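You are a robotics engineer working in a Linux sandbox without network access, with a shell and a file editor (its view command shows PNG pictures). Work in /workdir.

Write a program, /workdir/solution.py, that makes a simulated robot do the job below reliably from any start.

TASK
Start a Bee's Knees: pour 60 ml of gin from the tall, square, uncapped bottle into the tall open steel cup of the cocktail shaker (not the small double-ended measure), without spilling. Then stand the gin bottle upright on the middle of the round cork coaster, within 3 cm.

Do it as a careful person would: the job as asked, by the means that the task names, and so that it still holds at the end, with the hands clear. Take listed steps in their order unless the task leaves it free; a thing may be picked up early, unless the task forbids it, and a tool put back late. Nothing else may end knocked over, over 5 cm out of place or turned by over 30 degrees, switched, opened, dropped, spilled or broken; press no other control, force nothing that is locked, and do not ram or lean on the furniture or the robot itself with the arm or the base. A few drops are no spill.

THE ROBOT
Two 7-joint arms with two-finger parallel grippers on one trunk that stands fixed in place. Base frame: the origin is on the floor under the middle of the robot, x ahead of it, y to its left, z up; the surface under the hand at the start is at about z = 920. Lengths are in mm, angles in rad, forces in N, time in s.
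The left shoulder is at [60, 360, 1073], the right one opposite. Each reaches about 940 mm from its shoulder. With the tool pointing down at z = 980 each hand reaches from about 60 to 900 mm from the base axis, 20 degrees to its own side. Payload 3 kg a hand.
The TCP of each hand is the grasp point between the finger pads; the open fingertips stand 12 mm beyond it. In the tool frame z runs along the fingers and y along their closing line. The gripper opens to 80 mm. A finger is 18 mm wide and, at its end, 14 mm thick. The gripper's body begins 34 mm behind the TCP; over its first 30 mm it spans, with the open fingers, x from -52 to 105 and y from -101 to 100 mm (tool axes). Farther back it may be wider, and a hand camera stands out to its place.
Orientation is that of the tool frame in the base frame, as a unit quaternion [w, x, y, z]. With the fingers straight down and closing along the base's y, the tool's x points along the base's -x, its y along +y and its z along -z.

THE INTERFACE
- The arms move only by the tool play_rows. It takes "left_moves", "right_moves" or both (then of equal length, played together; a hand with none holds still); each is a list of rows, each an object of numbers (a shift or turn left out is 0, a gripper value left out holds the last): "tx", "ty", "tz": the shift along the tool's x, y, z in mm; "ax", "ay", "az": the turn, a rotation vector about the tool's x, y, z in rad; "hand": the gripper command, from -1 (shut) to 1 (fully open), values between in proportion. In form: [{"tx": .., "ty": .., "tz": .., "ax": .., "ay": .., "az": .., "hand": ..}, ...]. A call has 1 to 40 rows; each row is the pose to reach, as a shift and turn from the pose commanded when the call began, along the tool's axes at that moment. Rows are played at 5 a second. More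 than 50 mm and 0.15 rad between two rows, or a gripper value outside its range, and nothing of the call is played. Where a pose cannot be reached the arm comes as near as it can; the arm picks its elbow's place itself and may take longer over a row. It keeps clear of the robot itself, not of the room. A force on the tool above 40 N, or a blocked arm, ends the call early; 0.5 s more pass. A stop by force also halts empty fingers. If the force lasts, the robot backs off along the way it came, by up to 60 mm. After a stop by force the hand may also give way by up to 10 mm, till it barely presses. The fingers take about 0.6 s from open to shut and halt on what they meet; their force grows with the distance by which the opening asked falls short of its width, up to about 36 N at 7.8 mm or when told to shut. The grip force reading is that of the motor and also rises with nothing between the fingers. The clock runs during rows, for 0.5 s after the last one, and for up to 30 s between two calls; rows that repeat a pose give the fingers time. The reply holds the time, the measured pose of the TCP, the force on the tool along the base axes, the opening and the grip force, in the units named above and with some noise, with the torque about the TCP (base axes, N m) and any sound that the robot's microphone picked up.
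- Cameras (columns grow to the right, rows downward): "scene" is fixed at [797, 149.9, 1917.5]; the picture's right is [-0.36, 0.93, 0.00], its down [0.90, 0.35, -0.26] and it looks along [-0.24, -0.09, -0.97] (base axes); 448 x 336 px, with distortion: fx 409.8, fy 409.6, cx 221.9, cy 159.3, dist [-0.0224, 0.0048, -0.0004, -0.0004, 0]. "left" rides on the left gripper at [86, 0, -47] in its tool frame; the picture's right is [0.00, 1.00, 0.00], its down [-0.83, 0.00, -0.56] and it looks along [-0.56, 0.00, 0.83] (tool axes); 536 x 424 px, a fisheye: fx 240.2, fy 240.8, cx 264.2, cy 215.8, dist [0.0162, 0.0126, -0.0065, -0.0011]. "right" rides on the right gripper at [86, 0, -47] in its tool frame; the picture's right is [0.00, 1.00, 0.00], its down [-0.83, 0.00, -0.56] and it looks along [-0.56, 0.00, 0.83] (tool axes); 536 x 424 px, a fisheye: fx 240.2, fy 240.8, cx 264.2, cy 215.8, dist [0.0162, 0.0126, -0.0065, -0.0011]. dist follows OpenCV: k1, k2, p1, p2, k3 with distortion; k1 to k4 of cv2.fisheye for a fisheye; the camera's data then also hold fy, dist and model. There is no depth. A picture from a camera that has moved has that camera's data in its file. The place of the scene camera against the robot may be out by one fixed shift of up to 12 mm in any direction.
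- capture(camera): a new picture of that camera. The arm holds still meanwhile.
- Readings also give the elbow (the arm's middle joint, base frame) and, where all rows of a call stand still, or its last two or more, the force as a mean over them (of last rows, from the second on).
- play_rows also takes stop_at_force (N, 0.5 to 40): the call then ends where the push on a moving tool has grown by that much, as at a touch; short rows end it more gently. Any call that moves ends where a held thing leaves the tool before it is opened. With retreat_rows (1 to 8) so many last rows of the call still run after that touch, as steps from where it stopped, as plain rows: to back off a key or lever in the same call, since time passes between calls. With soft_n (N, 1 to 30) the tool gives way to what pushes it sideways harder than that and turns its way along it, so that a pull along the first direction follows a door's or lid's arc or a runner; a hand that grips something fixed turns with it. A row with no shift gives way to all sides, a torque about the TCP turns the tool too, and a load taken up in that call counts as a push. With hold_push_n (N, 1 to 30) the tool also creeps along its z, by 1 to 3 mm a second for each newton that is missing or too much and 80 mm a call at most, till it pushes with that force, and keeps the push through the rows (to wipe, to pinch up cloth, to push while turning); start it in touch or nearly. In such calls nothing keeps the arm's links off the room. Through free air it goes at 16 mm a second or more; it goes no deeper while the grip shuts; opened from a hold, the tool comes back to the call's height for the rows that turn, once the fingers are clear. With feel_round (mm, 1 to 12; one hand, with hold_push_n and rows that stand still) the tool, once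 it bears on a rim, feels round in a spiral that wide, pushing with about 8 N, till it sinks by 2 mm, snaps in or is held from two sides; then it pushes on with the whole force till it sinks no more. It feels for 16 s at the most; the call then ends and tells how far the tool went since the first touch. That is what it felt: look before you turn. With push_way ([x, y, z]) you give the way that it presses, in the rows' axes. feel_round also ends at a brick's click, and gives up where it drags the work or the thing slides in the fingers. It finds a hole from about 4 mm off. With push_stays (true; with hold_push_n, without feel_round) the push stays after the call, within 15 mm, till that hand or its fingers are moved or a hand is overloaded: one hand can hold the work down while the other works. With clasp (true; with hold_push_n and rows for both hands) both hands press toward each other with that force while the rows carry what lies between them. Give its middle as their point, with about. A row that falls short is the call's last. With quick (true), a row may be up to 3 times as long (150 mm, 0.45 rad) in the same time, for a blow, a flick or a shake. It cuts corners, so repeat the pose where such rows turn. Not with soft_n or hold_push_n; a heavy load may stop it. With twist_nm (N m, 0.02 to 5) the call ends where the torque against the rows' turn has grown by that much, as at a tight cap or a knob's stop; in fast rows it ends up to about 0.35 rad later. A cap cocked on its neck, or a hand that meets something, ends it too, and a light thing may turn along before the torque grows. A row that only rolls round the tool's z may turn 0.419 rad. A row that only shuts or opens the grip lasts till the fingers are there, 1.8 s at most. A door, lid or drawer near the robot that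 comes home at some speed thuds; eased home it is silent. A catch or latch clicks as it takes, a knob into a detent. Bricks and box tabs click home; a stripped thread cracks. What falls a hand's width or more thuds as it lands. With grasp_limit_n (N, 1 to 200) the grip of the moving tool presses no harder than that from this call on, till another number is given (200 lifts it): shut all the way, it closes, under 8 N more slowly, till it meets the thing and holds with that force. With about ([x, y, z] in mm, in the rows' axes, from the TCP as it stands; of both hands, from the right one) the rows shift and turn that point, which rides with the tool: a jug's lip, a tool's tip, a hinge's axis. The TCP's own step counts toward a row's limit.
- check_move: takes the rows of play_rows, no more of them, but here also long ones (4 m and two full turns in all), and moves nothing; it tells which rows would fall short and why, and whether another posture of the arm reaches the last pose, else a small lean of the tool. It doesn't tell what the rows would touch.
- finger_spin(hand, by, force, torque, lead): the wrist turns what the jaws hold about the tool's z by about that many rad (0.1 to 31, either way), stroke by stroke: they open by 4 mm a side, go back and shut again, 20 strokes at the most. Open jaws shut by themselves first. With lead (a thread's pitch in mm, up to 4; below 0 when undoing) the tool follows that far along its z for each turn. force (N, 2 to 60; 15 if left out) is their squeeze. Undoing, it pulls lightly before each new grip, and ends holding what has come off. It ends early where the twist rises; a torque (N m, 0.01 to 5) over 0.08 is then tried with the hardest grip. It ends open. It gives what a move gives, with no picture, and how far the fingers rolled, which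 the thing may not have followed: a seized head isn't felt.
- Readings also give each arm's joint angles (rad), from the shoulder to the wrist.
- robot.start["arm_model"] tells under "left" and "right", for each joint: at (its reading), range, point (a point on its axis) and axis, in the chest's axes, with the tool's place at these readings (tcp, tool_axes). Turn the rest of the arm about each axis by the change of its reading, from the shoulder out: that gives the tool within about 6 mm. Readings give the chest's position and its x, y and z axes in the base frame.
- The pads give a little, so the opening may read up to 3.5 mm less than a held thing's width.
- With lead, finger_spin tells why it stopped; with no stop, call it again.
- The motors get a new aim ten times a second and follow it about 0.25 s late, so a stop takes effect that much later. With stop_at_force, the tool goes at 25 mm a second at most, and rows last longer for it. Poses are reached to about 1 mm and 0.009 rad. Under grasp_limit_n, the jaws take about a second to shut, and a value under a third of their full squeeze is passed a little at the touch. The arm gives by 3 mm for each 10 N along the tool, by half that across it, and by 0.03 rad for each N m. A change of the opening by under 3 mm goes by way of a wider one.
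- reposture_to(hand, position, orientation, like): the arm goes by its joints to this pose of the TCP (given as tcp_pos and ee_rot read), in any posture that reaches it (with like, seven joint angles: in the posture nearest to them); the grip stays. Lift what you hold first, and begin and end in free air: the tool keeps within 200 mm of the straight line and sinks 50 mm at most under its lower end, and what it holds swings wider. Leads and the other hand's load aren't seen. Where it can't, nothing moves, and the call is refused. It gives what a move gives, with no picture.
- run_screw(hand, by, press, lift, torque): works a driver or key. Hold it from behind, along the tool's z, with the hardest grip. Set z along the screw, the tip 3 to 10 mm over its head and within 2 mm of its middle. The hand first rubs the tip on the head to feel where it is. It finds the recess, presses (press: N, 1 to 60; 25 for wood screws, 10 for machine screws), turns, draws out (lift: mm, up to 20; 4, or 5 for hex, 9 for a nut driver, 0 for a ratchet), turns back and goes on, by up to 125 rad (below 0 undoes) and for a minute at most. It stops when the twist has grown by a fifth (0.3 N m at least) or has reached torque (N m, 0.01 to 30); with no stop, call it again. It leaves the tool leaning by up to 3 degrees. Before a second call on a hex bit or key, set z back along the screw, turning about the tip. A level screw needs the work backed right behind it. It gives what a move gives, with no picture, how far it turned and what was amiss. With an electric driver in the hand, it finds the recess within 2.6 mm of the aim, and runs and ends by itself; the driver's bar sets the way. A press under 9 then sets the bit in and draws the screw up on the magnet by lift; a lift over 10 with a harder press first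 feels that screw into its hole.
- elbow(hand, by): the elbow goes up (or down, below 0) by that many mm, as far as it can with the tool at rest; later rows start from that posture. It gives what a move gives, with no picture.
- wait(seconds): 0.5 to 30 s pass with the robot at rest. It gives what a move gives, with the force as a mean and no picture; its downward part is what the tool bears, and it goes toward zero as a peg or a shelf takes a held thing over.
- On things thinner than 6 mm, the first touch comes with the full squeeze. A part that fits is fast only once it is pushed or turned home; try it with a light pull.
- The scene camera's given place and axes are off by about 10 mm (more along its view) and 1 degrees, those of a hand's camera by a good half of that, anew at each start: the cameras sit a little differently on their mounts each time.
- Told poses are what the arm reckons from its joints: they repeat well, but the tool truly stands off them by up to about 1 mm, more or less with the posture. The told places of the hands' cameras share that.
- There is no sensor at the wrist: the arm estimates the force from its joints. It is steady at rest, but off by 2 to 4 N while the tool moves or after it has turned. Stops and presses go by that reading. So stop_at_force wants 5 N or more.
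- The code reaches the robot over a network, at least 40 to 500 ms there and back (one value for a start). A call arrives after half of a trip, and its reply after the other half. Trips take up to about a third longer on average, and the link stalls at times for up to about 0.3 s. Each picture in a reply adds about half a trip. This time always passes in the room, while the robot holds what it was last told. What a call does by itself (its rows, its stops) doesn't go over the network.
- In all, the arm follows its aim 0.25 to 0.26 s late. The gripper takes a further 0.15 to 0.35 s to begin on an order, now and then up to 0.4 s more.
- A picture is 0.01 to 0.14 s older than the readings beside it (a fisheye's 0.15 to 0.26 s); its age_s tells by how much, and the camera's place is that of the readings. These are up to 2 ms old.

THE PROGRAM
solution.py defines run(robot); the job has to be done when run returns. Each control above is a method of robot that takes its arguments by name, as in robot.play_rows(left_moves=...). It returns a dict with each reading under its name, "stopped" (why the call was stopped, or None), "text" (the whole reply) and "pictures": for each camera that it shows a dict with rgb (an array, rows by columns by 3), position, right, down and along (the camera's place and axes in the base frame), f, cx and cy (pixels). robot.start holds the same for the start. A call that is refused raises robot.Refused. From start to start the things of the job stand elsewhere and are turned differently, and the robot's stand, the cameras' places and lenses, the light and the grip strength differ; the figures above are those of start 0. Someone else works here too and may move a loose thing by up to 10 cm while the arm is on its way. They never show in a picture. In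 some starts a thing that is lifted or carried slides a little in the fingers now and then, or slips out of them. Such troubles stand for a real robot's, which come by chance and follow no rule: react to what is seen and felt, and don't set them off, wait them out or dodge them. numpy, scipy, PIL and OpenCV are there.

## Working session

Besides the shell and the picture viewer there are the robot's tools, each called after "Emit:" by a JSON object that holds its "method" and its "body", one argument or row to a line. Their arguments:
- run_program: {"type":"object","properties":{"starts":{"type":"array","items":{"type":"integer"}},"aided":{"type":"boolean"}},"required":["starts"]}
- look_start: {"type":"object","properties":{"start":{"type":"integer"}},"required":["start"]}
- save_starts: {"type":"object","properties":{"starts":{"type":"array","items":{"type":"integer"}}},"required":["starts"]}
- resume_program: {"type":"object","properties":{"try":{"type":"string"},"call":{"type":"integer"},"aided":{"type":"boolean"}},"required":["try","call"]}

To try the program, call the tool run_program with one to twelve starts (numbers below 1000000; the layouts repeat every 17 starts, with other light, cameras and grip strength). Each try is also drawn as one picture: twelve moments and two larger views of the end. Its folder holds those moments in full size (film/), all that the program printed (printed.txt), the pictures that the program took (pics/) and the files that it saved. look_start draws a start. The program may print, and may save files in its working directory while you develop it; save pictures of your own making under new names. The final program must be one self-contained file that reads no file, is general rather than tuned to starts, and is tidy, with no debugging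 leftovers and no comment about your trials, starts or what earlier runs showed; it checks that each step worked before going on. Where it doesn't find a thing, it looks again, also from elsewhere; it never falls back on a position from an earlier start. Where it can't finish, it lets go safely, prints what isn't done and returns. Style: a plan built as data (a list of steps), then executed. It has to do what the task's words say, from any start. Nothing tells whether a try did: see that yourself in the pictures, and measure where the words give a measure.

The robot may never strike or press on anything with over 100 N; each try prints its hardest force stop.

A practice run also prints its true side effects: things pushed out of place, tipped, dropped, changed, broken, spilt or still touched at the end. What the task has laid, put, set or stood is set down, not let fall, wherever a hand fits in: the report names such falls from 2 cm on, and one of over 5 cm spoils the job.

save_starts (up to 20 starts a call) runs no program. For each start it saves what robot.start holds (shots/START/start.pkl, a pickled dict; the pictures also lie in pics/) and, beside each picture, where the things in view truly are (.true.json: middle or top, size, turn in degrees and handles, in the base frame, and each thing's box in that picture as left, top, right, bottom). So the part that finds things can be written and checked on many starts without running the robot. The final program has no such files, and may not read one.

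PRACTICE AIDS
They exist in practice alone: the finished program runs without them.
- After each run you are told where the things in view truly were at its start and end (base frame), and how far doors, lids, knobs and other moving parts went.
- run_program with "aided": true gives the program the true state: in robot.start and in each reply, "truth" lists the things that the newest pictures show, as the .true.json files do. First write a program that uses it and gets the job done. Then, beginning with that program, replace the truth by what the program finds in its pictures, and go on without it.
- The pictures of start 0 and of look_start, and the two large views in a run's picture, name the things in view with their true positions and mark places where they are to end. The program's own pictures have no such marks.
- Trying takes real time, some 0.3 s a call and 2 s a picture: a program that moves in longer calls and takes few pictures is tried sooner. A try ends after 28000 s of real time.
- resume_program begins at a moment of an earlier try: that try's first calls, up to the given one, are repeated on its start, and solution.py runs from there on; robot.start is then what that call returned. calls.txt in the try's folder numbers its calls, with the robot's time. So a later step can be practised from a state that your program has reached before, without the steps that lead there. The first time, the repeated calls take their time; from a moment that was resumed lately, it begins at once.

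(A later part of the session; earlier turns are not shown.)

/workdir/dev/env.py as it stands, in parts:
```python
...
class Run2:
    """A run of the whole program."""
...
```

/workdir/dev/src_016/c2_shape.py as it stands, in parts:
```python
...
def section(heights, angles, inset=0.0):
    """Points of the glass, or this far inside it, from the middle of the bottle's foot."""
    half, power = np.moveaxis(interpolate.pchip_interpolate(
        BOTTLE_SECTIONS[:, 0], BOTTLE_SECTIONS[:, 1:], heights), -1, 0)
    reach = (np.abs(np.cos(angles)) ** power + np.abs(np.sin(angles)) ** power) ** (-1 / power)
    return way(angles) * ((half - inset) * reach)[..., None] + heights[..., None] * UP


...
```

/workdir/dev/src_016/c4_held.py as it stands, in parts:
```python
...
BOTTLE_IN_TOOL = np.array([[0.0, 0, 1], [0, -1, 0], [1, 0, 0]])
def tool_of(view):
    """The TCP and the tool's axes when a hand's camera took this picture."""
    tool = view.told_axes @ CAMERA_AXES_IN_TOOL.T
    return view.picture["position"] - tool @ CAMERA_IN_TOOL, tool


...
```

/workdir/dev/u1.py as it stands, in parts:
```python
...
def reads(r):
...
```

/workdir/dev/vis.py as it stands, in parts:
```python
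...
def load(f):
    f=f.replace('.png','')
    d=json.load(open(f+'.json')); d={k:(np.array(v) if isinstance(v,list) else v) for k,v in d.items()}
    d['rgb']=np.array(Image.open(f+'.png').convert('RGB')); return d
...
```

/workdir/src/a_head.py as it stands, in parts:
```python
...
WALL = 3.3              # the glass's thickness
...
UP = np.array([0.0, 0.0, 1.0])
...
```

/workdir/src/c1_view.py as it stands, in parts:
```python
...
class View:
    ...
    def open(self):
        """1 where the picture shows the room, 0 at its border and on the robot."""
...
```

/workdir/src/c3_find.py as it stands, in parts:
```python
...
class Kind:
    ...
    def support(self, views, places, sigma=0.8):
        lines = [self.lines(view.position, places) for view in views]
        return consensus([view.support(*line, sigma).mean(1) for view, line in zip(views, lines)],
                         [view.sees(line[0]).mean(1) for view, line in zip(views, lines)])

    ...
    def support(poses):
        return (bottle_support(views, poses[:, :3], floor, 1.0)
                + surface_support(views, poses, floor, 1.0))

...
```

Emit:
{"method": "run_program", "body": {
  "starts": [1020,1022,1023,51010,51011,51012,51013,51014,51008,51006,51001,51016]
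}}

```text
start 1020: the program ran to its end; ended at 710 s after 418 calls; force stops 0; side effects: none; picture: runs/021_start1020/film.png
truly, at the start (base frame, mm): gin bottle middle [808.0, 172.0, 1072.0], turned 30.0 degrees; cocktail shaker middle [654.0, 225.0, 995.0], turned -29.0 degrees; coaster middle [714.0, -38.0, 923.0], turned 74.0 degrees; cocktail glass middle [506.0, -106.0, 979.0], turned -90.0 degrees; coupe glass middle [435.0, -205.0, 979.0], turned -90.0 degrees; jigger middle [565.0, 385.0, 978.0], turned -90.0 degrees
truly, at the end (base frame, mm): gin bottle middle [715.0, -37.0, 1078.0], turned 84.0 degrees; cocktail shaker middle [654.0, 225.0, 995.0], turned -29.0 degrees; coaster middle [714.0, -38.0, 923.0], turned 74.0 degrees
truly, parts that move: empty swing-top bottle stopper turns from 0 (shut) to 180 (open) degrees: -0 at the start, -0 to -0 on the way, -0 at the end; middle bar drawer slides from 0 (shut) to 320 (open) mm: 0 at the start, 0 to 0 on the way, 0 at the end
417 Done: 60 ml poured, and the bottle stands 1 mm from the coaster's middle.

start 1022: the program ran to its end; ended at 377 s after 246 calls; force stops 0; side effects: none; picture: runs/021_start1022/film.png
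truly, at the start (base frame, mm): gin bottle middle [674.0, -171.0, 1072.0], turned -143.0 degrees; cocktail shaker middle [823.0, 151.0, 995.0], turned -171.0 degrees; coaster middle [932.0, -249.0, 923.0], turned -101.0 degrees; cocktail glass middle [506.0, -206.0, 979.0], turned -90.0 degrees; coupe glass middle [435.0, -305.0, 979.0], turned -90.0 degrees
truly, at the end (base frame, mm): gin bottle middle [932.0, -251.0, 1078.0], turned 126.0 degrees; cocktail shaker middle [823.0, 151.0, 995.0], turned -171.0 degrees; coaster middle [932.0, -249.0, 923.0], turned -101.0 degrees
246 Done: 60 ml poured, and the bottle stands 1 mm from the coaster's middle.

start 1023: the program ran to its end; ended at 757 s after 449 calls; force stops 0; side effects: none; picture: runs/021_start1023/film.png
truly, at the start (base frame, mm): gin bottle middle [736.0, -45.0, 1072.0], turned 2.0 degrees; cocktail shaker middle [445.0, -168.0, 995.0], turned 89.0 degrees; coaster middle [524.0, 165.0, 923.0], turned -164.0 degrees
truly, at the end (base frame, mm): gin bottle middle [514.0, 167.0, 1078.0], turned 82.0 degrees; cocktail shaker middle [445.0, -168.0, 995.0], turned 89.0 degrees; coaster middle [525.0, 165.0, 923.0], turned -164.0 degrees
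truly, parts that move: empty swing-top bottle stopper turns from 0 (shut) to 180 (open) degrees: -0 at the start, -0 to -0 on the way, -0 at the end; empty swing-top bottle bail turns from 0 (shut) to 170 (open) degrees: -0 at the start, -0 to -0 on the way, -0 at the end; middle bar drawer slides from 0 (shut) to 320 (open) mm: 0 at the start, 0 to 0 on the way, 0 at the end
177 Could not pour the gin into the shaker's cup: the right hand did not arrive: stopped in row 3 (right hand): the force on the tool changed by as much as was asked; the commanded pose now lies on the row's line, as far along as the tool got.
411 Could not see that it stands there: the bottle is no longer where it stood.
449 Done: 60 ml poured, and the bottle stands 11 mm from the coaster's middle.

start 51010: the program ran to its end; ended at 431 s after 268 calls; force stops 0; side effects: none; picture: runs/021_start51010/film.png
truly, at the start (base frame, mm): gin bottle middle [518.0, -24.0, 1072.0], turned -104.0 degrees; cocktail shaker middle [976.0, 237.0, 995.0], turned -173.0 degrees; coaster middle [746.0, -190.0, 923.0], turned -63.0 degrees; cocktail glass middle [556.0, -206.0, 979.0], turned -90.0 degrees; coupe glass middle [485.0, -305.0, 979.0], turned -90.0 degrees
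truly, at the end (base frame, mm): gin bottle middle [746.0, -189.0, 1078.0], turned -76.0 degrees; cocktail shaker middle [976.0, 237.0, 995.0], turned -173.0 degrees; coaster middle [746.0, -190.0, 923.0], turned -63.0 degrees
267 Done: 60 ml poured, and the bottle stands 0 mm from the coaster's middle.

start 51011: the program ran to its end; ended at 306 s after 202 calls; force stops 0; side effects: none; picture: runs/021_start51011/film.png
truly, at the start (base frame, mm): gin bottle middle [519.0, 36.0, 1072.0], turned 173.0 degrees; cocktail shaker middle [777.0, 143.0, 995.0], turned -101.0 degrees; coaster middle [805.0, -136.0, 923.0], turned -10.0 degrees; cocktail glass middle [456.0, -206.0, 979.0], turned -90.0 degrees; jigger middle [515.0, 285.0, 978.0], turned -90.0 degrees; coupe glass middle [385.0, -305.0, 979.0], turned -90.0 degrees; shaker lid middle [653.0, 260.0, 956.0], turned -90.0 degrees; cocktail strainer middle [376.0, 430.0, 925.0], turned 110.0 degrees; ice cube middle [657.0, 400.0, 986.0], turned -51.0 degrees; ice cube middle [617.0, 434.0, 984.0], turned 5.0 degrees; ice cube middle [595.0, 418.0, 962.0], turned 93.0 degrees; ice cube middle [579.0, 451.0, 962.0], turned -159.0 degrees; ice cube middle [648.0, 397.0, 961.0], turned -167.0 degrees
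truly, at the end (base frame, mm): gin bottle middle [803.0, -135.0, 1078.0], turned 141.0 degrees; cocktail shaker middle [777.0, 143.0, 995.0], turned -101.0 degrees; coaster middle [805.0, -136.0, 923.0], turned -10.0 degrees
truly, parts that move: empty swing-top bottle stopper turns from 0 (shut) to 180 (open) degrees: -0 at the start, -0 to -0 on the way, -0 at the end; empty swing-top bottle bail turns from 0 (shut) to 170 (open) degrees: -0 at the start, -0 to -0 on the way, -0 at the end; empty swing-top bottle lever turns from 0 (shut) to 135 (open) degrees: -0 at the start, -0 to -0 on the way, -0 at the end
202 Done: 58 ml poured, and the bottle stands 0 mm from the coaster's middle.

start 51012: the program ran to its end; ended at 570 s after 255 calls; force stops 0; side effects: none; picture: runs/021_start51012/film.png
truly, at the start (base frame, mm): gin bottle middle [477.0, -62.0, 1072.0], turned -117.0 degrees; cocktail shaker middle [760.0, -31.0, 995.0], turned 80.0 degrees; coaster middle [927.0, -101.0, 923.0], turned 166.0 degrees; jigger middle [565.0, 285.0, 978.0], turned -90.0 degrees; cocktail glass middle [506.0, -206.0, 979.0], turned -90.0 degrees; coupe glass middle [435.0, -305.0, 979.0], turned -90.0 degrees; shaker lid middle [703.0, 260.0, 956.0], turned -90.0 degrees; ice cube middle [707.0, 400.0, 986.0], turned -51.0 degrees; ice cube middle [666.0, 434.0, 984.0], turned 5.0 degrees; ice cube middle [645.0, 418.0, 962.0], turned 93.0 degrees; ice cube middle [708.0, 432.0, 986.0], turned -23.0 degrees; ice cube middle [698.0, 397.0, 961.0], turned -167.0 degrees; ice cube middle [732.0, 416.0, 986.0], turned -125.0 degrees; ice cube middle [678.0, 418.0, 961.0], turned 121.0 degrees; ice cube middle [629.0, 451.0, 962.0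], turned -159.0 degrees; ice cube middle [660.0, 466.0, 976.0], turned 50.0 degrees
truly, at the end (base frame, mm): gin bottle middle [926.0, -101.0, 1078.0], turned -124.0 degrees; cocktail shaker middle [760.0, -31.0, 995.0], turned 80.0 degrees; coaster middle [927.0, -101.0, 923.0], turned 166.0 degrees
255 Done: 58 ml poured, and the bottle stands 0 mm from the coaster's middle.

start 51013: the program ran to its end; ended at 384 s after 248 calls; force stops 0; side effects: none; picture: runs/021_start51013/film.png
truly, at the start (base frame, mm): gin bottle middle [498.0, -148.0, 1072.0], turned -101.0 degrees; cocktail shaker middle [469.0, 92.0, 995.0], turned -89.0 degrees; coaster middle [235.0, 146.0, 923.0], turned -121.0 degrees; gin bottle cap middle [520.0, 410.0, 929.0], turned 90.0 degrees; cocktail glass middle [744.0, 206.0, 979.0], turned 90.0 degrees; shaker lid middle [547.0, -260.0, 956.0], turned 90.0 degrees
truly, at the end (base frame, mm): gin bottle middle [233.0, 145.0, 1078.0], turned -48.0 degrees; cocktail shaker middle [469.0, 92.0, 995.0], turned -89.0 degrees; coaster middle [235.0, 146.0, 923.0], turned -121.0 degrees
truly, parts that move: middle bar drawer slides from 0 (shut) to 320 (open) mm: 0 at the start, 0 to 0 on the way, 0 at the end
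248 Done: 61 ml poured, and the bottle stands 1 mm from the coaster's middle.

start 51014: the program ran to its end; ended at 358 s after 226 calls; force stops 0; side effects: none; picture: runs/021_start51014/film.png
truly, at the start (base frame, mm): gin bottle middle [564.0, 8.0, 1072.0], turned -162.0 degrees; cocktail shaker middle [424.0, -99.0, 995.0], turned 96.0 degrees; coaster middle [277.0, 121.0, 923.0], turned 21.0 degrees; shaker lid middle [547.0, -360.0, 956.0], turned 90.0 degrees
truly, at the end (base frame, mm): gin bottle middle [279.0, 123.0, 1078.0], turned 126.0 degrees; cocktail shaker middle [424.0, -99.0, 995.0], turned 96.0 degrees; coaster middle [277.0, 121.0, 923.0], turned 21.0 degrees; empty swing-top bottle stopper middle [545.0, 695.0, 1113.0], turned to -0.0 degrees (shut 0.0, open 180.0)
truly, parts that move: empty swing-top bottle stopper turns from 0 (shut) to 180 (open) degrees: -0 at the start, -0 to -0 on the way, -0 at the end; empty swing-top bottle bail turns from 0 (shut) to 170 (open) degrees: -0 at the start, -0 to -0 on the way, -0 at the end
225 Done: 59 ml poured, and the bottle stands 0 mm from the coaster's middle.

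start 51008: the program ran to its end; ended at 941 s after 520 calls; force stops 0; side effects: none; picture: runs/021_start51008/film.png
truly, at the start (base frame, mm): gin bottle middle [837.0, -160.0, 1072.0], turned 149.0 degrees; cocktail shaker middle [671.0, -201.0, 995.0], turned 31.0 degrees; coaster middle [600.0, 251.0, 923.0], turned -131.0 degrees
truly, at the end (base frame, mm): gin bottle middle [596.0, 252.0, 1078.0], turned 144.0 degrees; cocktail shaker middle [671.0, -201.0, 995.0], turned 31.0 degrees; coaster middle [601.0, 250.0, 923.0], turned -131.0 degrees
truly, parts that move: honey syrup bottle lever turns from 0 (shut) to 135 (open) degrees: 25 at the start, 25 to 25 on the way, 25 at the end; honey syrup bottle stopper turns from 0 (shut) to 180 (open) degrees: -63.8 at the start, -63.8 to -63.8 on the way, -63.8 at the end; honey syrup bottle bail turns from 0 (shut) to 170 (open) degrees: 160.2 at the start, 160.2 to 160.2 on the way, 160.2 at the end; middle bar drawer slides from 0 (shut) to 320 (open) mm: 0 at the start, 0 to 0 on the way, 0 at the end
519 Done: 63 ml poured, and the bottle stands 1 mm from the coaster's middle.

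start 51006: the program ran to its end; ended at 520 s after 344 calls; force stops 0; side effects: none; picture: runs/021_start51006/film.png
truly, at the start (base frame, mm): gin bottle middle [407.0, -65.0, 1072.0], turned 111.0 degrees; cocktail shaker middle [872.0, 201.0, 995.0], turned -9.0 degrees; coaster middle [873.0, -207.0, 923.0], turned 159.0 degrees; cocktail glass middle [456.0, -206.0, 979.0], turned -90.0 degrees; coupe glass middle [385.0, -305.0, 979.0], turned -90.0 degrees; jigger middle [515.0, 285.0, 978.0], turned -90.0 degrees; lemon middle [512.0, -445.0, 951.0]; ice cube middle [657.0, 400.0, 986.0], turned -51.0 degrees; shaker lid middle [653.0, 260.0, 956.0], turned -90.0 degrees; ice cube middle [616.0, 434.0, 984.0], turned 5.0 degrees
truly, at the end (base frame, mm): gin bottle middle [873.0, -206.0, 1078.0], turned 160.0 degrees; cocktail shaker middle [872.0, 201.0, 995.0], turned -8.0 degrees; coaster middle [874.0, -207.0, 923.0], turned 159.0 degrees
truly, parts that move: empty swing-top bottle stopper turns from 0 (shut) to 180 (open) degrees: -0 at the start, -0 to -0 on the way, -0 at the end
344 Done: 64 ml poured, and the bottle stands 1 mm from the coaster's middle.

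start 51001: the program ran to its end; ended at 318 s after 204 calls; force stops 0; side effects: none; picture: runs/021_start51001/film.png
truly, at the start (base frame, mm): gin bottle middle [368.0, -12.0, 1072.0], turned -17.0 degrees; cocktail shaker middle [314.0, -133.0, 995.0], turned -142.0 degrees; coaster middle [479.0, 136.0, 923.0], turned -116.0 degrees; ice cube middle [543.0, -400.0, 986.0], turned 129.0 degrees; ice cube middle [518.0, -416.0, 986.0], turned 55.0 degrees; shaker lid middle [547.0, -260.0, 956.0], turned 90.0 degrees; ice cube middle [542.0, -432.0, 986.0], turned 157.0 degrees; ice cube middle [584.0, -434.0, 984.0], turned -175.0 degrees
truly, at the end (base frame, mm): gin bottle middle [479.0, 137.0, 1078.0], turned 1.0 degrees; cocktail shaker middle [314.0, -133.0, 995.0], turned -142.0 degrees; coaster middle [479.0, 136.0, 923.0], turned -116.0 degrees
truly, parts that move: middle bar drawer slides from 0 (shut) to 320 (open) mm: 0 at the start, 0 to 0 on the way, 0 at the end
204 Done: 59 ml poured, and the bottle stands 0 mm from the coaster's middle.

start 51016: the program ran to its end; ended at 882 s after 520 calls; force stops 0; side effects: none; picture: runs/021_start51016/film.png
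truly, at the start (base frame, mm): gin bottle middle [719.0, -88.0, 1072.0], turned -8.0 degrees; cocktail shaker middle [847.0, 188.0, 995.0], turned 154.0 degrees; coaster middle [717.0, -219.0, 923.0], turned 112.0 degrees; cocktail glass middle [506.0, -206.0, 979.0], turned -90.0 degrees; coupe glass middle [435.0, -305.0, 979.0], turned -90.0 degrees; jigger middle [565.0, 285.0, 978.0], turned -90.0 degrees
truly, at the end (base frame, mm): gin bottle middle [717.0, -219.0, 1078.0], turned -76.0 degrees; cocktail shaker middle [847.0, 188.0, 995.0], turned 154.0 degrees; coaster middle [717.0, -219.0, 923.0], turned 112.0 degrees
truly, parts that move: empty swing-top bottle stopper turns from 0 (shut) to 180 (open) degrees: -0 at the start, -0 to -0 on the way, -0 at the end; empty swing-top bottle bail turns from 0 (shut) to 170 (open) degrees: -0 at the start, -0 to -0 on the way, -0 at the end
194 Could not pour the gin into the shaker's cup: the right hand did not arrive: stopped in row 3 (right hand): the force on the tool changed by as much as was asked; the commanded pose now lies on the row's line, as far along as the tool got.
520 Done: 59 ml poured, and the bottle stands 1 mm from the coaster's middle.
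```

```bash
cd /workdir/dev; cat > u2.py <<'E'
from u1 import *
def prof(d,angles,dz=0):
    levels=np.arange(-7,5,.1)+d['level']-d['err']; out=[]
    wall=section(np.zeros(len(angles)),np.radians(angles),WALL); w2=section(np.zeros(len(angles)),np.radians(angles+.5),WALL)
    for view in d['views']:
        tcp,tool=tool_of(view); axes=tool@BOTTLE_IN_TOOL
        e,e2=[(w-np.outer(w@axes[2]/axes[2,2],UP))@axes.T for w in (wall,w2)]
        out.append(view.support(tcp+tool@(d['seat']+[0,0,dz])+e+levels[:,None,None]*axes[:,2],e2-e,1.0))
    return levels+d['err'],np.array(out,np.float16)
if __name__=='__main__':
    O={}
    for dd in sorted(d for p in ('016','017','019','020','021') for d in glob.glob('/workdir/runs/'+p+'*/cal.pkl')):
        r=Run2(dd[:-8]); O[r.name]=[]
        for d in reads(r):
            L,P=prof(d,np.arange(-110,111,2.)); O[r.name].append(dict(L=L,P=P,seat=d['seat'],err=d['err'],level=d['level'],tilt=d['tilt'],w=d['views'][0].R[d['views'][0].camera+'_width']))
    pickle.dump(O,open('prof2.pkl','wb'))
E
python u2.py; cat > u3.py <<'E'
import pickle,numpy as np
from scipy import ndimage
np.set_printoptions(linewidth=200,suppress=True,precision=2)
O=pickle.load(open('prof2.pkl','rb')); A=np.arange(-110,111,2.)
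def rd(d,a,b,V=(0,1,2)):
    s=d['P'][list(V)][:,:,(abs(A)>=a)&(abs(A)<=b)].astype(float).mean((0,2)); band=25+ndimage.gaussian_filter1d(s,10)[25:85].argmax()
    return d['L'][band+ndimage.gaussian_filter1d(s,6,order=1)[band:band+35].argmin()]
if __name__=='__main__':
    F=[o[0] for o in O.values()]; X=np.array([[1,-d['seat'][0]+d['err']-140,d['seat'][2]-9] for d in F])
    for a,b in ((0,55),(0,100),(50,100),(60,110)):
        for V in ((0,1,2),(0,),(0,1)):
            y=np.array([rd(d,a,b,V) for d in F]); c=np.linalg.lstsq(X,y)[0]; print(a,b,V,'sd %.2f'%y.std(),c,'res %.2f'%(y-X@c).std(),'unslid sd %.2f'%y[X[:,1]<2].std())
    for n in ('021_start51008','021_start51016','021_start1020'):
        print(n,np.array([[-d['seat'][0]+d['err']-140,d['seat'][2],d['tilt'],rd(d,0,55),rd(d,50,100),rd(d,50,100,(0,))] for d in O[n]]).T.round(1),sep='\n')
E
python u3.py
```

```text
0 55 (0, 1, 2) sd 0.67 [186.61   0.07  -0.01] res 0.61 unslid sd 0.57
0 55 (0,) sd 0.65 [186.56   0.06   0.02] res 0.60 unslid sd 0.56
0 55 (0, 1) sd 0.67 [186.58   0.06  -0.01] res 0.61 unslid sd 0.59
0 100 (0, 1, 2) sd 0.66 [186.85   0.06  -0.02] res 0.61 unslid sd 0.60
0 100 (0,) sd 0.63 [186.84   0.07   0.  ] res 0.56 unslid sd 0.54
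0 100 (0, 1) sd 0.63 [186.84   0.06  -0.02] res 0.57 unslid sd 0.57
50 100 (0, 1, 2) sd 0.75 [187.05   0.07  -0.04] res 0.69 unslid sd 0.65
50 100 (0,) sd 0.74 [187.11   0.1   -0.04] res 0.63 unslid sd 0.64
50 100 (0, 1) sd 0.83 [186.96   0.1   -0.05] res 0.73 unslid sd 0.81
60 110 (0, 1, 2) sd 0.88 [186.96   0.1   -0.04] res 0.79 unslid sd 0.87
60 110 (0,) sd 0.87 [187.     0.1   -0.02] res 0.76 unslid sd 0.87
60 110 (0, 1) sd 0.86 [186.99   0.1   -0.04] res 0.76 unslid sd 0.85
021_start51008
[[ 10.6   6.6   1.1   9.6   0.7   2.5   2.9   5.6   7.4   0.1]
 [ 15.8   7.    7.9   8.    9.4   9.2  16.7  18.3  18.2   6.8]
 [  0.    0.   83.4  83.8   0.   83.8   0.   83.5  83.2  82.9]
 [188.  187.3 183.9 179.7 179.6 176.5 177.8 176.6 175.9 174.8]
 [188.6 187.6 183.8 179.8 179.7 176.9 178.2 177.2 176.6 175.1]
 [188.5 187.9 186.4 179.9 179.9 176.9 178.2 177.2 176.6 175.1]]
021_start51016
[[  8.8   0.    1.4   2.7  -0.5   8.5  -0.2   0.6   9.4]
 [ 10.9  13.7  13.9  14.   10.4  10.7  11.2   9.9  10.2]
 [  0.   83.6  83.5  83.9   0.    0.   83.5  83.5  83.4]
 [186.2 182.6 178.2 175.4 174.8 175.6 174.9 174.3 173.7]
 [186.7 183.1 178.6 175.8 175.4 176.  175.5 174.8 174. ]
 [186.8 184.9 178.9 176.1 175.6 176.1 175.8 175.  174.3]]
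021_start1020
[[  5.3   0.6   5.4   0.8   0.5   9.9]
 [  8.2  10.3  10.4   8.5   9.8   9.8]
 [  0.   83.6  83.8  83.9  83.9   0. ]
 [188.2 184.  180.6 177.9 176.6 175.5]
 [189.4 184.7 181.8 179.1 177.6 176.7]
 [188.6 184.2 181.3 178.6 177.3 176.7]]
```

```bash
cd /workdir; wc -l src/*.py solution.py; cat dev/mk.sh; cat src/e_job.py
```

```text
    76 src/a_head.py
   376 src/b_arm.py
   269 src/c1_view.py
    42 src/c2_shape.py
   254 src/c3_find.py
    67 src/c4_held.py
   141 src/d_hand.py
   553 src/e_job.py
  1813 solution.py
  3591 total
#!/bin/sh
cd /workdir; for f in src/*.py; do cat $f; done > solution.py; for f in "$@"; do cat dev/$f >> solution.py; done
# ---------------------------------------------------------------- measuring out

class Gauge:
    """Counts the poured gin by the bottle's level, and learns the tilt at which it runs."""

    FLOW = 2.0              # ml for each row and each degree past that tilt
    RUNS_ON = 0.7           # rows for which the gin runs while the bottle tips and comes back
    ML_PER_DEGREE = 55.0    # that leave the bottle while that tilt grows by a degree

    def __init__(self):
        self.poured, self.onset = 0.0, 80.55
        self.level = None
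        self.tipped = False     # since the last reading
        self.portion = None     # the degrees and rows of that tip, if the bottle followed them

    @property
    def done(self):
        return self.poured > WANTED_ML - 2.0

    def likely_levels(self):
        if self.level is None:
            return np.array(LEVELS)
        return self.level + np.array([-16, 2] if self.tipped else [-5, 5])

    def _past_onset(self, amount, rows):
        return ((self.poured + amount / 2) / self.ML_PER_DEGREE
                + amount / (rows + self.RUNS_ON) / self.FLOW)

    def next_portion(self):
        """The tilt in degrees and the rows to stay there, for a good half of what is missing."""
        amount = 1.0 + 0.58 * (WANTED_ML - self.poured)
        rows = int(np.clip(1 + amount / 5, 2, 6))
        degrees = self.onset + self._past_onset(amount, rows)
        if degrees > 89:
            raise Trouble("no gin is seen to leave the bottle")
        self.tipped, self.portion = True, (degrees, rows)
        return self.portion

    def note(self, level):
        if self.tipped:
            amount = (self.level - level) * ML_PER_MM
            if self.portion:
                degrees, rows = self.portion
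                onset = degrees - self._past_onset(max(0, amount), rows)
                self.onset += min(0.5 * (onset - self.onset), 0.5)
            self.poured += amount
        print("LEVEL", level, self.poured, np.array(self.portion or 0), np.array(self.onset))  # DEV
        self.level, self.tipped = level, False


# ---------------------------------------------------------------- the job

CAMERAS = ("left", "right", "scene")
PARK = np.array([-0.43, -0.23, -0.21, 1.17, 0.24, 2.18, -1.46])
LOOKS = np.array([[0.06, -0.14, 0.19, 1.33, 0.31, 2.32, 0.67],
                  [0.08, 0.07, 0.25, 1.16, -0.19, 1.98, -1.22],
                  [0.02, 0.37, 0.39, 1.0, -0.35, 1.22, -2.77]])
WHOLE_COUNTER = (750.0, 0.0, 520.0, COUNTER_Z + BOTTLE_HEIGHT)
FACES = np.arange(4) * np.pi / 2
READY_TILT = 76.0       # degrees, at which no gin runs yet
SPIN_COST, REGRIP_COST = 3.0, 10.0
WELL_CENTRED = 20.0
PRIED_WIDTH = 75.45     # of the fingers when the bottle's weight has twisted them apart
LEAST_LOAD = 6.0        # N that the hand bears when the bottle is off the counter


class Job:
    """The steps of the plan and what they know."""

    def __init__(self, robot):
        self.link = Link(robot)
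        self.hands = [Hand(self.link, name) for name in ("left", "right")]
        self.hand = self.hands[0]           # the one that works
        self.mounts, self.bare_spots = {}, None
        self.bar = None
        self.seat = None                    # of the held bottle's foot, in the tool frame
        self.low = False                    # whether the empty hand is down by the bottle
        self.gauge = Gauge()
        self.done = False

    # ---- looking

    def view(self, camera):
        balls = []
        for hand in self.hands:
            middles, radii = hand.balls()
            balls += list(zip(middles[0], radii))[FIRST_BOTTLE_BALL * (hand.name == camera):]
        return View(camera, self.link.picture(camera), self.mounts.get(camera, AS_TOLD), balls)

    def glance(self, cameras=CAMERAS):
        self.hand.rest(0.5)
        return [self.view(camera) for camera in cameras]

    def close_view(self):
        """What the working hand's camera shows, the held bottle included."""
        self.hand.rest(0.7)
        return View(self.hand.name, self.link.picture(self.hand.name), self.mounts[self.hand.name],
                    fingers_in_the_way=False)

    def look_round(self, hand):
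        """Views of the counter by an empty hand, from somewhat other places each time."""
        views = []
        for q in LOOKS + RANDOM.uniform(-0.08, 0.08, LOOKS.shape):
            if self.planner(hand).gap(q[None], False)[0] > 45:
                self.travel(hand, q)
                views += self.glance([hand.name])
        self.travel(hand, PARK)
        return views

    def see_bottle(self, cameras=CAMERAS):
        """Makes sure that the bottle still stands where it stood, and gives the views."""
        views = self.glance(cameras)
        pose, support = climb(partial(bottle_support, views, floor=self.bar.floor, sigma=1.5),
                              self.bar.bottle, (1, 1, 0), 1)
        print("SEE", len(views), pose - self.bar.bottle, round(support, 2))  # DEV
        if support > 0.08 and norm(pose - self.bar.bottle) < 7:
            return views
        if cameras is CAMERAS:
            raise Trouble("the bottle is no longer where it stood")
        return self.see_bottle()

    def has_moved(self, kind):
        """Looks whether a thing has left its place, and notes the new one if so."""
        old, views = self.bar.places[kind], self.glance()
        if kind.is_at(views, old):
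            return False
        place, support = kind.search(views + self.look_round(self.other(self.hand)), old)
        print("AGAIN2", kind.name, place - old, round(support, 2))  # DEV
        if support < kind.least:
            self.bar.clutter.append(np.add(kind.post(old), [0, 0, 100, 0]))
            raise Trouble(f"the {kind.name} is no longer seen")
        self.bar.places[kind] = place
        return norm(place - old) > 8

    def see_seat(self, most_slide=0.0, view=None):
        """Finds how the bottle sits in the fingers, and tells whether that will do."""
        width = self.hand.reading("width")
        if width < 60:
            raise Trouble("the bottle is not in the fingers")
        seat, support = find_seat(view or self.close_view(), self.seat)
        print("SEAT", seat, round(support, 2), width, self.hand.reading("grip_force"))  # DEV
        if support > 0.12:
            self.seat = seat
        return support > 0.12 and width < PRIED_WIDTH and self.slid < most_slide

    @property
    def slid(self):
        return -self.seat[0] - GRIP_HEIGHT

    @property
    def foot(self):
        """The held bottle's foot in the tool frame: in a slide it swings toward the palm."""
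        return np.r_[self.seat[:2], max(self.seat[2] - 0.25 * max(self.slid, 0), 5)]

    @property
    def foot_height(self):
        return self.hand.tcp[2] + self.seat[0] - COUNTER_Z

    # ---- choosing

    def other(self, hand):
        return self.hands[hand is self.hands[0]]

    def planner(self, hand):
        if self.bar is None:
            return Planner(hand.model, self.other(hand).balls(), [WHOLE_COUNTER])
        return Planner(hand.model, self.other(hand).balls(), self.bar.clutter, self.bar.places[CUP])

    def legs_ahead(self, planner):
        """The stations that the bottle has yet to visit."""
        pours = [] if self.gauge.done else [planner.pours(self.bar.can_stand)]
        return pours + [planner.stands(self.bar.places[COASTER], COASTER_HEIGHT)]

    def grips(self, headings):
        """Each hand's best ways to take the bottle at such headings: cost, hand, station."""
        for hand in self.hands:
            planner = self.planner(hand)
            legs = [planner.stands(self.bar.bottle, self.bar.floor, headings),
                    *self.legs_ahead(planner)]
            for part, extra in ((legs, 0), (legs[:-1], REGRIP_COST)):
                stations, cost = planner.chain(part)
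                if stations:
                    yield cost + extra, hand, stations[0]

    def next_station(self):
        """Where the held bottle goes next, or None if this grip does not get it there."""
        planner = self.planner(self.hand)
        for _ in range(3):
            legs = [Stations.only(self.hand.q), *self.legs_ahead(planner)]
            (whole, cost), (first, first_cost) = planner.chain(legs), planner.chain(legs[:2])
            stations = whole if cost < first_cost + REGRIP_COST else first
            if stations:
                return stations[1]
        return None

    def resting_station(self):
        """Where to stand the held bottle so that a new grip gets it to the coaster."""
        spots = self.hand.tcp[:2] + lattice(*[np.arange(-300, 301, 75)] * 2)
        spots = [spot for spot in spots[np.argsort(norm(spots - self.hand.tcp[:2]))]
                 if self.bar.can_stand(spot)]
        own, choices = self.planner(self.hand), []
        for hand in self.hands:
            planner = Planner(hand.model, self.other(hand).model.balls(PARK[None], False),
                              self.bar.clutter, self.bar.places[CUP])
            ends = planner.stands(self.bar.places[COASTER], COASTER_HEIGHT)
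            for spot in spots[:14]:
                onward, cost = planner.chain([planner.stands(spot, 0), ends])
                headings = onward[0].heading + FACES if onward else ALL_HEADINGS
                stations, own_cost = own.chain([Stations.only(self.hand.q),
                                                own.stands(spot, 0, headings)])
                if stations:
                    choices.append((own_cost + min(cost, 100), stations[1]))
        if not choices:
            raise Trouble("there is no free place to stand the bottle")
        return min(choices, key=lambda choice: choice[0])[1]

    # ---- handling

    def travel(self, hand, goal):
        """Takes an empty hand to a posture, over anywhere the bottle may have been put."""
        posts = [] if self.bar is None or self.hand.loaded else [
            (*self.bar.bottle[:2], 150.0, COUNTER_Z + BOTTLE_HEIGHT)]
        path = self.planner(hand).travel(hand.q, goal, posts)
        if path is None and posts:
            print("TIGHT TRAVEL")  # DEV
            path = self.planner(hand).travel(hand.q, goal, bottle_posts(self.bar.bottle))
        if path is None:
            raise Trouble(f"the {hand.name} arm has no free way")
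        hand.follow(path)

    def approach(self, station):
        """Brings the open hand down in front of the bottle, looking at it on the way."""
        self.travel(self.hand, station.hover)
        views = self.see_bottle()
        back, tool = self.hand.model.pose(station.back)
        self.low = True
        for tcps in np.array_split(arc(back, self.hand.tcp)[-2::-1], 2):
            self.hand.move_along(tcps, tool, stop_at_force=10)
            views += self.see_bottle([self.hand.name])
        self.bar.bottle = refine_bottle(self.bar.views + views, self.bar.bottle, self.bar.floor)
        print("REFINED", self.bar.bottle)  # DEV

    def grasp(self, heading):
        """Shuts the fingers on the bottle's body and lifts it a little, till it sits well."""
        hand, tool = self.hand, level_tool(heading)
        for _ in range(3):
            tcp = over(self.bar.bottle, self.bar.floor + GRIP_HEIGHT) - GRIP_SHORT * way(heading)
            hand.move(tcp, tool, step=5, stop_at_force=10)
            hand.grip(-1)
            hand.loaded, self.seat = True, np.array([-GRIP_HEIGHT, 0, GRIP_SHORT])
            hand.move(tcp + 18 * UP, tool, step=4)
            if self.see_seat(most_slide=7):
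                return
            self.set_down(self.bar.floor)
        raise Trouble("the bottle does not sit well in the fingers")

    def touch_down(self, floor):
        """Lowers the held bottle till it touches what is under it."""
        hand, touched_at = self.hand, np.inf
        for _ in range(6):
            clearance = self.foot_height - floor
            drop, step = (clearance - 14, 5) if clearance > 25 else (max(clearance, 0) + 6, 2)
            if hand.slide(hand.tcp - drop * UP, level_tool(hand.heading), step, stop_at_force=6):
                print("TOUCH", self.foot_height - floor)  # DEV
                if touched_at - self.foot_height < 1.5:
                    break
                touched_at = self.foot_height
        if np.isinf(touched_at):
            raise Trouble("nothing is felt under the bottle")
        self.bar.bottle = np.r_[(hand.tcp + hand.tool @ self.foot)[:2], hand.heading]

    def set_down(self, floor):
        self.touch_down(floor)
        self.hand.grip(1)
        self.hand.loaded = False
        self.hand.slide(self.hand.tcp - 10 * way(self.hand.heading), step=5)

    def rise(self, lift, on_the_way=None):
        """Raises the hand to this much over the height at which it grips."""
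        hand = self.hand
        tool, rise = hand.tool, COUNTER_Z + GRIP_HEIGHT + lift - hand.tcp[2]
        if rise > 10:
            tcps = arc(hand.tcp, hand.model.raised(hand.tcp, tool, rise))[1:]
            if on_the_way:
                hand.move_along(tcps[:4], tool)
                on_the_way()
            hand.move_along(tcps, tool)

    def check_hold(self):
        if self.hand.rest(0.5) < LEAST_LOAD or not self.see_seat(most_slide=35):
            raise Trouble("the bottle has slipped")

    def carry_onward(self, kind):
        """Carries the bottle over its station at a thing, wherever that now is, and gives it."""
        for _ in range(3):
            self.rise(CARRY_LIFT, on_the_way=self.check_hold)
            station = self.next_station()
            if station is None:
                raise Trouble(f"this grip does not get the bottle to the {kind.name}")
            print("STATION", np.degrees(station.heading), station.roll, station.can_rest, station.cost, station.at)  # DEV
            self.carry_over(station)
            if not self.has_moved(kind):
                return station
        raise Trouble(f"the {kind.name} does not stay in place")

    def carry_over(self, station):
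        path = self.planner(self.hand).carry(self.hand.q, station.lifted)
        if path is None:
            raise Trouble("there is no way to carry the bottle")
        self.hand.follow(path)

    def sink(self, station, clearance):
        """Brings the bottle's foot down to this much over its place at the station."""
        self.see_seat()
        tcp, tool = self.hand.model.pose(station.at)
        tcp = tcp + tool @ ([clearance - GRIP_HEIGHT, 0, GRIP_SHORT] - self.foot)
        self.hand.move_along(arc(tcp, self.hand.tcp)[-2::-1], tool, stop_at_force=10)

    def withdraw(self):
        """Takes the open hand back from the bottle, up and away."""
        hand = self.hand
        if self.low:
            ahead = (self.bar.bottle[:2] - hand.tcp[:2]) @ way(hand.heading)[:2]
            if ahead < STAND_OFF - 10:
                hand.slide(hand.tcp - (STAND_OFF + 5 - ahead) * way(hand.heading), step=8)
            self.rise(HOVER_LIFT)
            self.low = False
        self.travel(hand, PARK)

    def go_to_cup(self):
        station = self.carry_onward(CUP)
        self.sink(station, 0)
        return station

    def roll_to(self, station, degrees, upright=None):
        """Tilts the bottle toward the cup by the wrist alone."""
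        roll = station.roll * np.radians(degrees) * self.planner(self.hand).wrist_roll()
        self.hand.take_posture((station.at if upright is None else upright) + roll)

    def read_level(self, station):
        """Rests the bottle beside the cup and notes the gin's level; tells whether that worked."""
        firmness = np.clip(1.6 * self.hand.reading("grip_force") - 25, 8, 14)
        if not self.see_seat(most_slide=firmness):
            if not station.can_rest:
                raise Trouble("the bottle has slid in the fingers")
            self.set_down(0)
            self.grasp(station.heading)
        if station.can_rest:
            self.touch_down(0)
        views = [self.close_view()]
        self.see_seat(view=views[0])
        seat_error = self.foot_height if station.can_rest else 0.0
        self.roll_to(station, 0)
        if self.hand.rest(0.5) < LEAST_LOAD:
            return False
        for degrees in (15, 30):
            self.roll_to(station, degrees)
            views.append(self.close_view())
        self.roll_to(station, 0)
        level = find_level(views, self.seat, *self.gauge.likely_levels() - seat_error)
        print("SLID", find_seat(views[-1], self.seat)[0] - self.seat, seat_error)  # DEV
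        if level is None or self.has_slid(station, views[-1], seat_error):
            return False
        self.gauge.note(level + seat_error)
        return True

    def has_slid(self, station, view, seat_error):
        """Whether the view shows the bottle lower in the fingers, and a touch bears that out."""
        slide = self.seat[0] - find_seat(view, self.seat)[0][0]
        if slide > 0.8 and station.can_rest:
            self.touch_down(0)
            slide = self.foot_height - seat_error
            print("SLID", "felt", slide)  # DEV
            self.roll_to(station, 0)
        return slide > 1.0

    def tip(self, station):
        """Pours one portion."""
        tcp = pour_place(self.bar.places[CUP], station.heading, station.roll,
                         -self.seat[0], self.seat[2])
        q, reached = self.hand.model.solve(station.at[None], tcp[None],
                                           level_tool(station.heading)[None])
        if not reached[0]:
            raise Trouble("the place to pour from is out of reach")
        self.roll_to(station, READY_TILT, q[0])
        self.hand.rest(2.0)     # till the gin has stopped sloshing
        degrees, rows = self.gauge.next_portion()
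        rest = float(station.roll * np.radians(degrees - READY_TILT))
        stopped = self.hand.play([{"az": share * rest}
                                  for share in (0.5, *[1] * rows, 0.4, -0.2, -0.6)])
        if self.hand.reading("width") > PRIED_WIDTH:
            self.gauge.portion = None
        self.roll_to(station, 0)
        if stopped:
            raise Trouble(f"the pour was stopped: {stopped}")

    def let_go(self):
        """Stands a held bottle on free counter and clears the hand."""
        hand = self.hand
        if hand.loaded and hand.reading("width") > 10:
            hand.move(hand.tcp, level_tool(hand.heading))
            if norm((hand.tcp + hand.tool @ self.foot)[:2] - self.bar.bottle[:2]) > 25:
                self.carry_aside()
            self.set_down(0)
        hand.grip(1)
        hand.loaded = False
        self.withdraw()

    def carry_aside(self):
        self.rise(CARRY_LIFT)
        station = self.resting_station()
        self.carry_over(station)
        self.sink(station, 18)

    # ---- the steps

    def survey(self):
        for hand in self.hands:
            self.travel(hand, PARK)
        views = [view for hand in self.hands for view in self.look_round(hand)] + self.glance()
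        if self.bar:
            self.bar.views.clear()
        if not self.mounts:
            self.mounts, self.bare_spots = calibrate(views)
            for view in views:
                view.remount(self.mounts[view.camera])
        self.bar = Bar(views, self.bare_spots)
        self.done = self.gauge.done and self.bar.off_coaster < WELL_CENTRED
        print("BAR", self.bar.bottle, *self.bar.places.values(), len(self.bar.clutter))  # DEV

    def spin_bottle(self):
        bar, choices = self.bar, []
        as_it_stands = min([np.inf] + [grip[0] for grip in self.grips(bar.bottle[2] + FACES)])
        if as_it_stands < SPIN_COST:
            return
        for (cost, _, grip), hand in itertools.product(self.grips(ALL_HEADINGS), self.hands):
            spin = (grip.heading - bar.bottle[2] + np.pi / 4) % (np.pi / 2) - np.pi / 4
            ways = self.planner(hand).spins(bar.bottle, bar.floor, spin)
            if len(ways) and cost + SPIN_COST + ways.cost[0] < as_it_stands:
                choices.append((cost + ways.cost[0], hand, ways[0], spin))
        if not choices:
            return
        _, self.hand, station, spin = min(choices, key=lambda choice: choice[0])
        print("SPIN", self.hand.name, np.degrees([station.heading, spin]), as_it_stands)  # DEV
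        self.approach(station)
        hand, tcp = self.hand, over(bar.bottle, bar.floor + NECK_HEIGHT)
        tool = hand.model.pose(station.at)[1]
        hand.move(tcp, tool, step=5, stop_at_force=10)
        hand.grip(-1)
        print("NECK", hand.reading("width"))  # DEV
        if not 22 < hand.reading("width") < 34:
            raise Trouble("the fingers missed the bottle's neck")
        hand.move(tcp + 7 * UP, tool, step=2)
        hand.move(tcp + 7 * UP, turn(spin * UP) @ tool, step=10)
        hand.slide(tcp, step=2, stop_at_force=10)
        self.let_go()
        self.survey()

    def take_bottle(self):
        grips = list(self.grips(self.bar.bottle[2] + FACES))
        if not grips:
            raise Trouble("no hand can take the bottle as it stands")
        _, self.hand, station = min(grips, key=lambda grip: grip[0])
        print("TAKE", self.hand.name, np.degrees(station.heading), np.array([g[0] for g in grips]))  # DEV
        face = station.heading - self.bar.bottle[2]
        self.approach(station)
        heading = self.bar.bottle[2] + face
        self.hand.move(over(self.bar.bottle, self.bar.floor + GRIP_HEIGHT)
                       - STAND_OFF * way(heading), level_tool(heading), step=5)
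        self.grasp(heading)

    def pour(self):
        if self.gauge.done:
            return
        station = self.go_to_cup()
        for _ in range(24):
            if not self.read_level(station):
                continue
            if self.gauge.done:
                return
            if CUP_RIM.is_at([self.close_view()], self.bar.places[CUP]) or not self.has_moved(CUP):
                self.tip(station)
            else:
                station = self.go_to_cup()
        raise Trouble("the amount could not be measured out")

    def change_grip(self):
        self.rise(CARRY_LIFT, on_the_way=self.check_hold)
        if self.next_station() is None:
            self.carry_aside()
            self.set_down(0)
            self.withdraw()
            self.survey()
            self.take_bottle()

    def stand_on_coaster(self):
        for _ in range(3):
            self.sink(self.carry_onward(COASTER), 18)
            place, support = COASTER.search(self.glance(), self.bar.places[COASTER])
            print("UNDER", place - self.bar.places[COASTER], round(support, 2))  # DEV
            if support < 1.5 * COASTER.least or norm(place - self.bar.places[COASTER]) < 15:
                self.set_down(COASTER_HEIGHT)
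                self.withdraw()
                return
            self.bar.places[COASTER] = place
        raise Trouble("the coaster does not stay in place")

    def inspect(self):
        views = self.see_bottle()
        place, support = COASTER.search(views, self.bar.places[COASTER])
        print("INSPECT", place - self.bar.bottle[:2], support)  # DEV
        if support < COASTER.least or norm(place - self.bar.bottle[:2]) > WELL_CENTRED:
            raise Trouble("the coaster is not seen under the bottle")


PLAN = [
    ("look over the bar", Job.survey),
    ("turn the bottle if no hand can take it well", Job.spin_bottle),
    ("take the bottle", Job.take_bottle),
    ("pour the gin into the shaker's cup", Job.pour),
    ("change the grip if the coaster needs another", Job.change_grip),
    ("stand the bottle on the coaster", Job.stand_on_coaster),
    ("see that it stands there", Job.inspect),
]
ATTEMPTS = 10


def cleared(job):
    try:
        job.let_go()
    except Trouble as trouble:
        print(f"Could not clear the hand: {trouble}.")
        return False
    return True


def run(robot):
    job = Job(robot)
    robot.job = job  # DEV
    for _ in range(ATTEMPTS):
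        left = list(PLAN)
        try:
            while left and not job.done:
                left[0][1](job)
                left.pop(0)
            print(f"Done: {job.gauge.poured:.0f} ml poured, and the bottle stands "
                  f"{job.bar.off_coaster:.0f} mm from the coaster's middle.")
            return
        except Trouble as trouble:
            print(f"Could not {left[0][0]}: {trouble}.")
        if not any(cleared(job) for _ in range(3)):
            break
    print(f"Not done, with {job.gauge.poured:.0f} ml poured:", "; ".join(name for name, _ in left))
```

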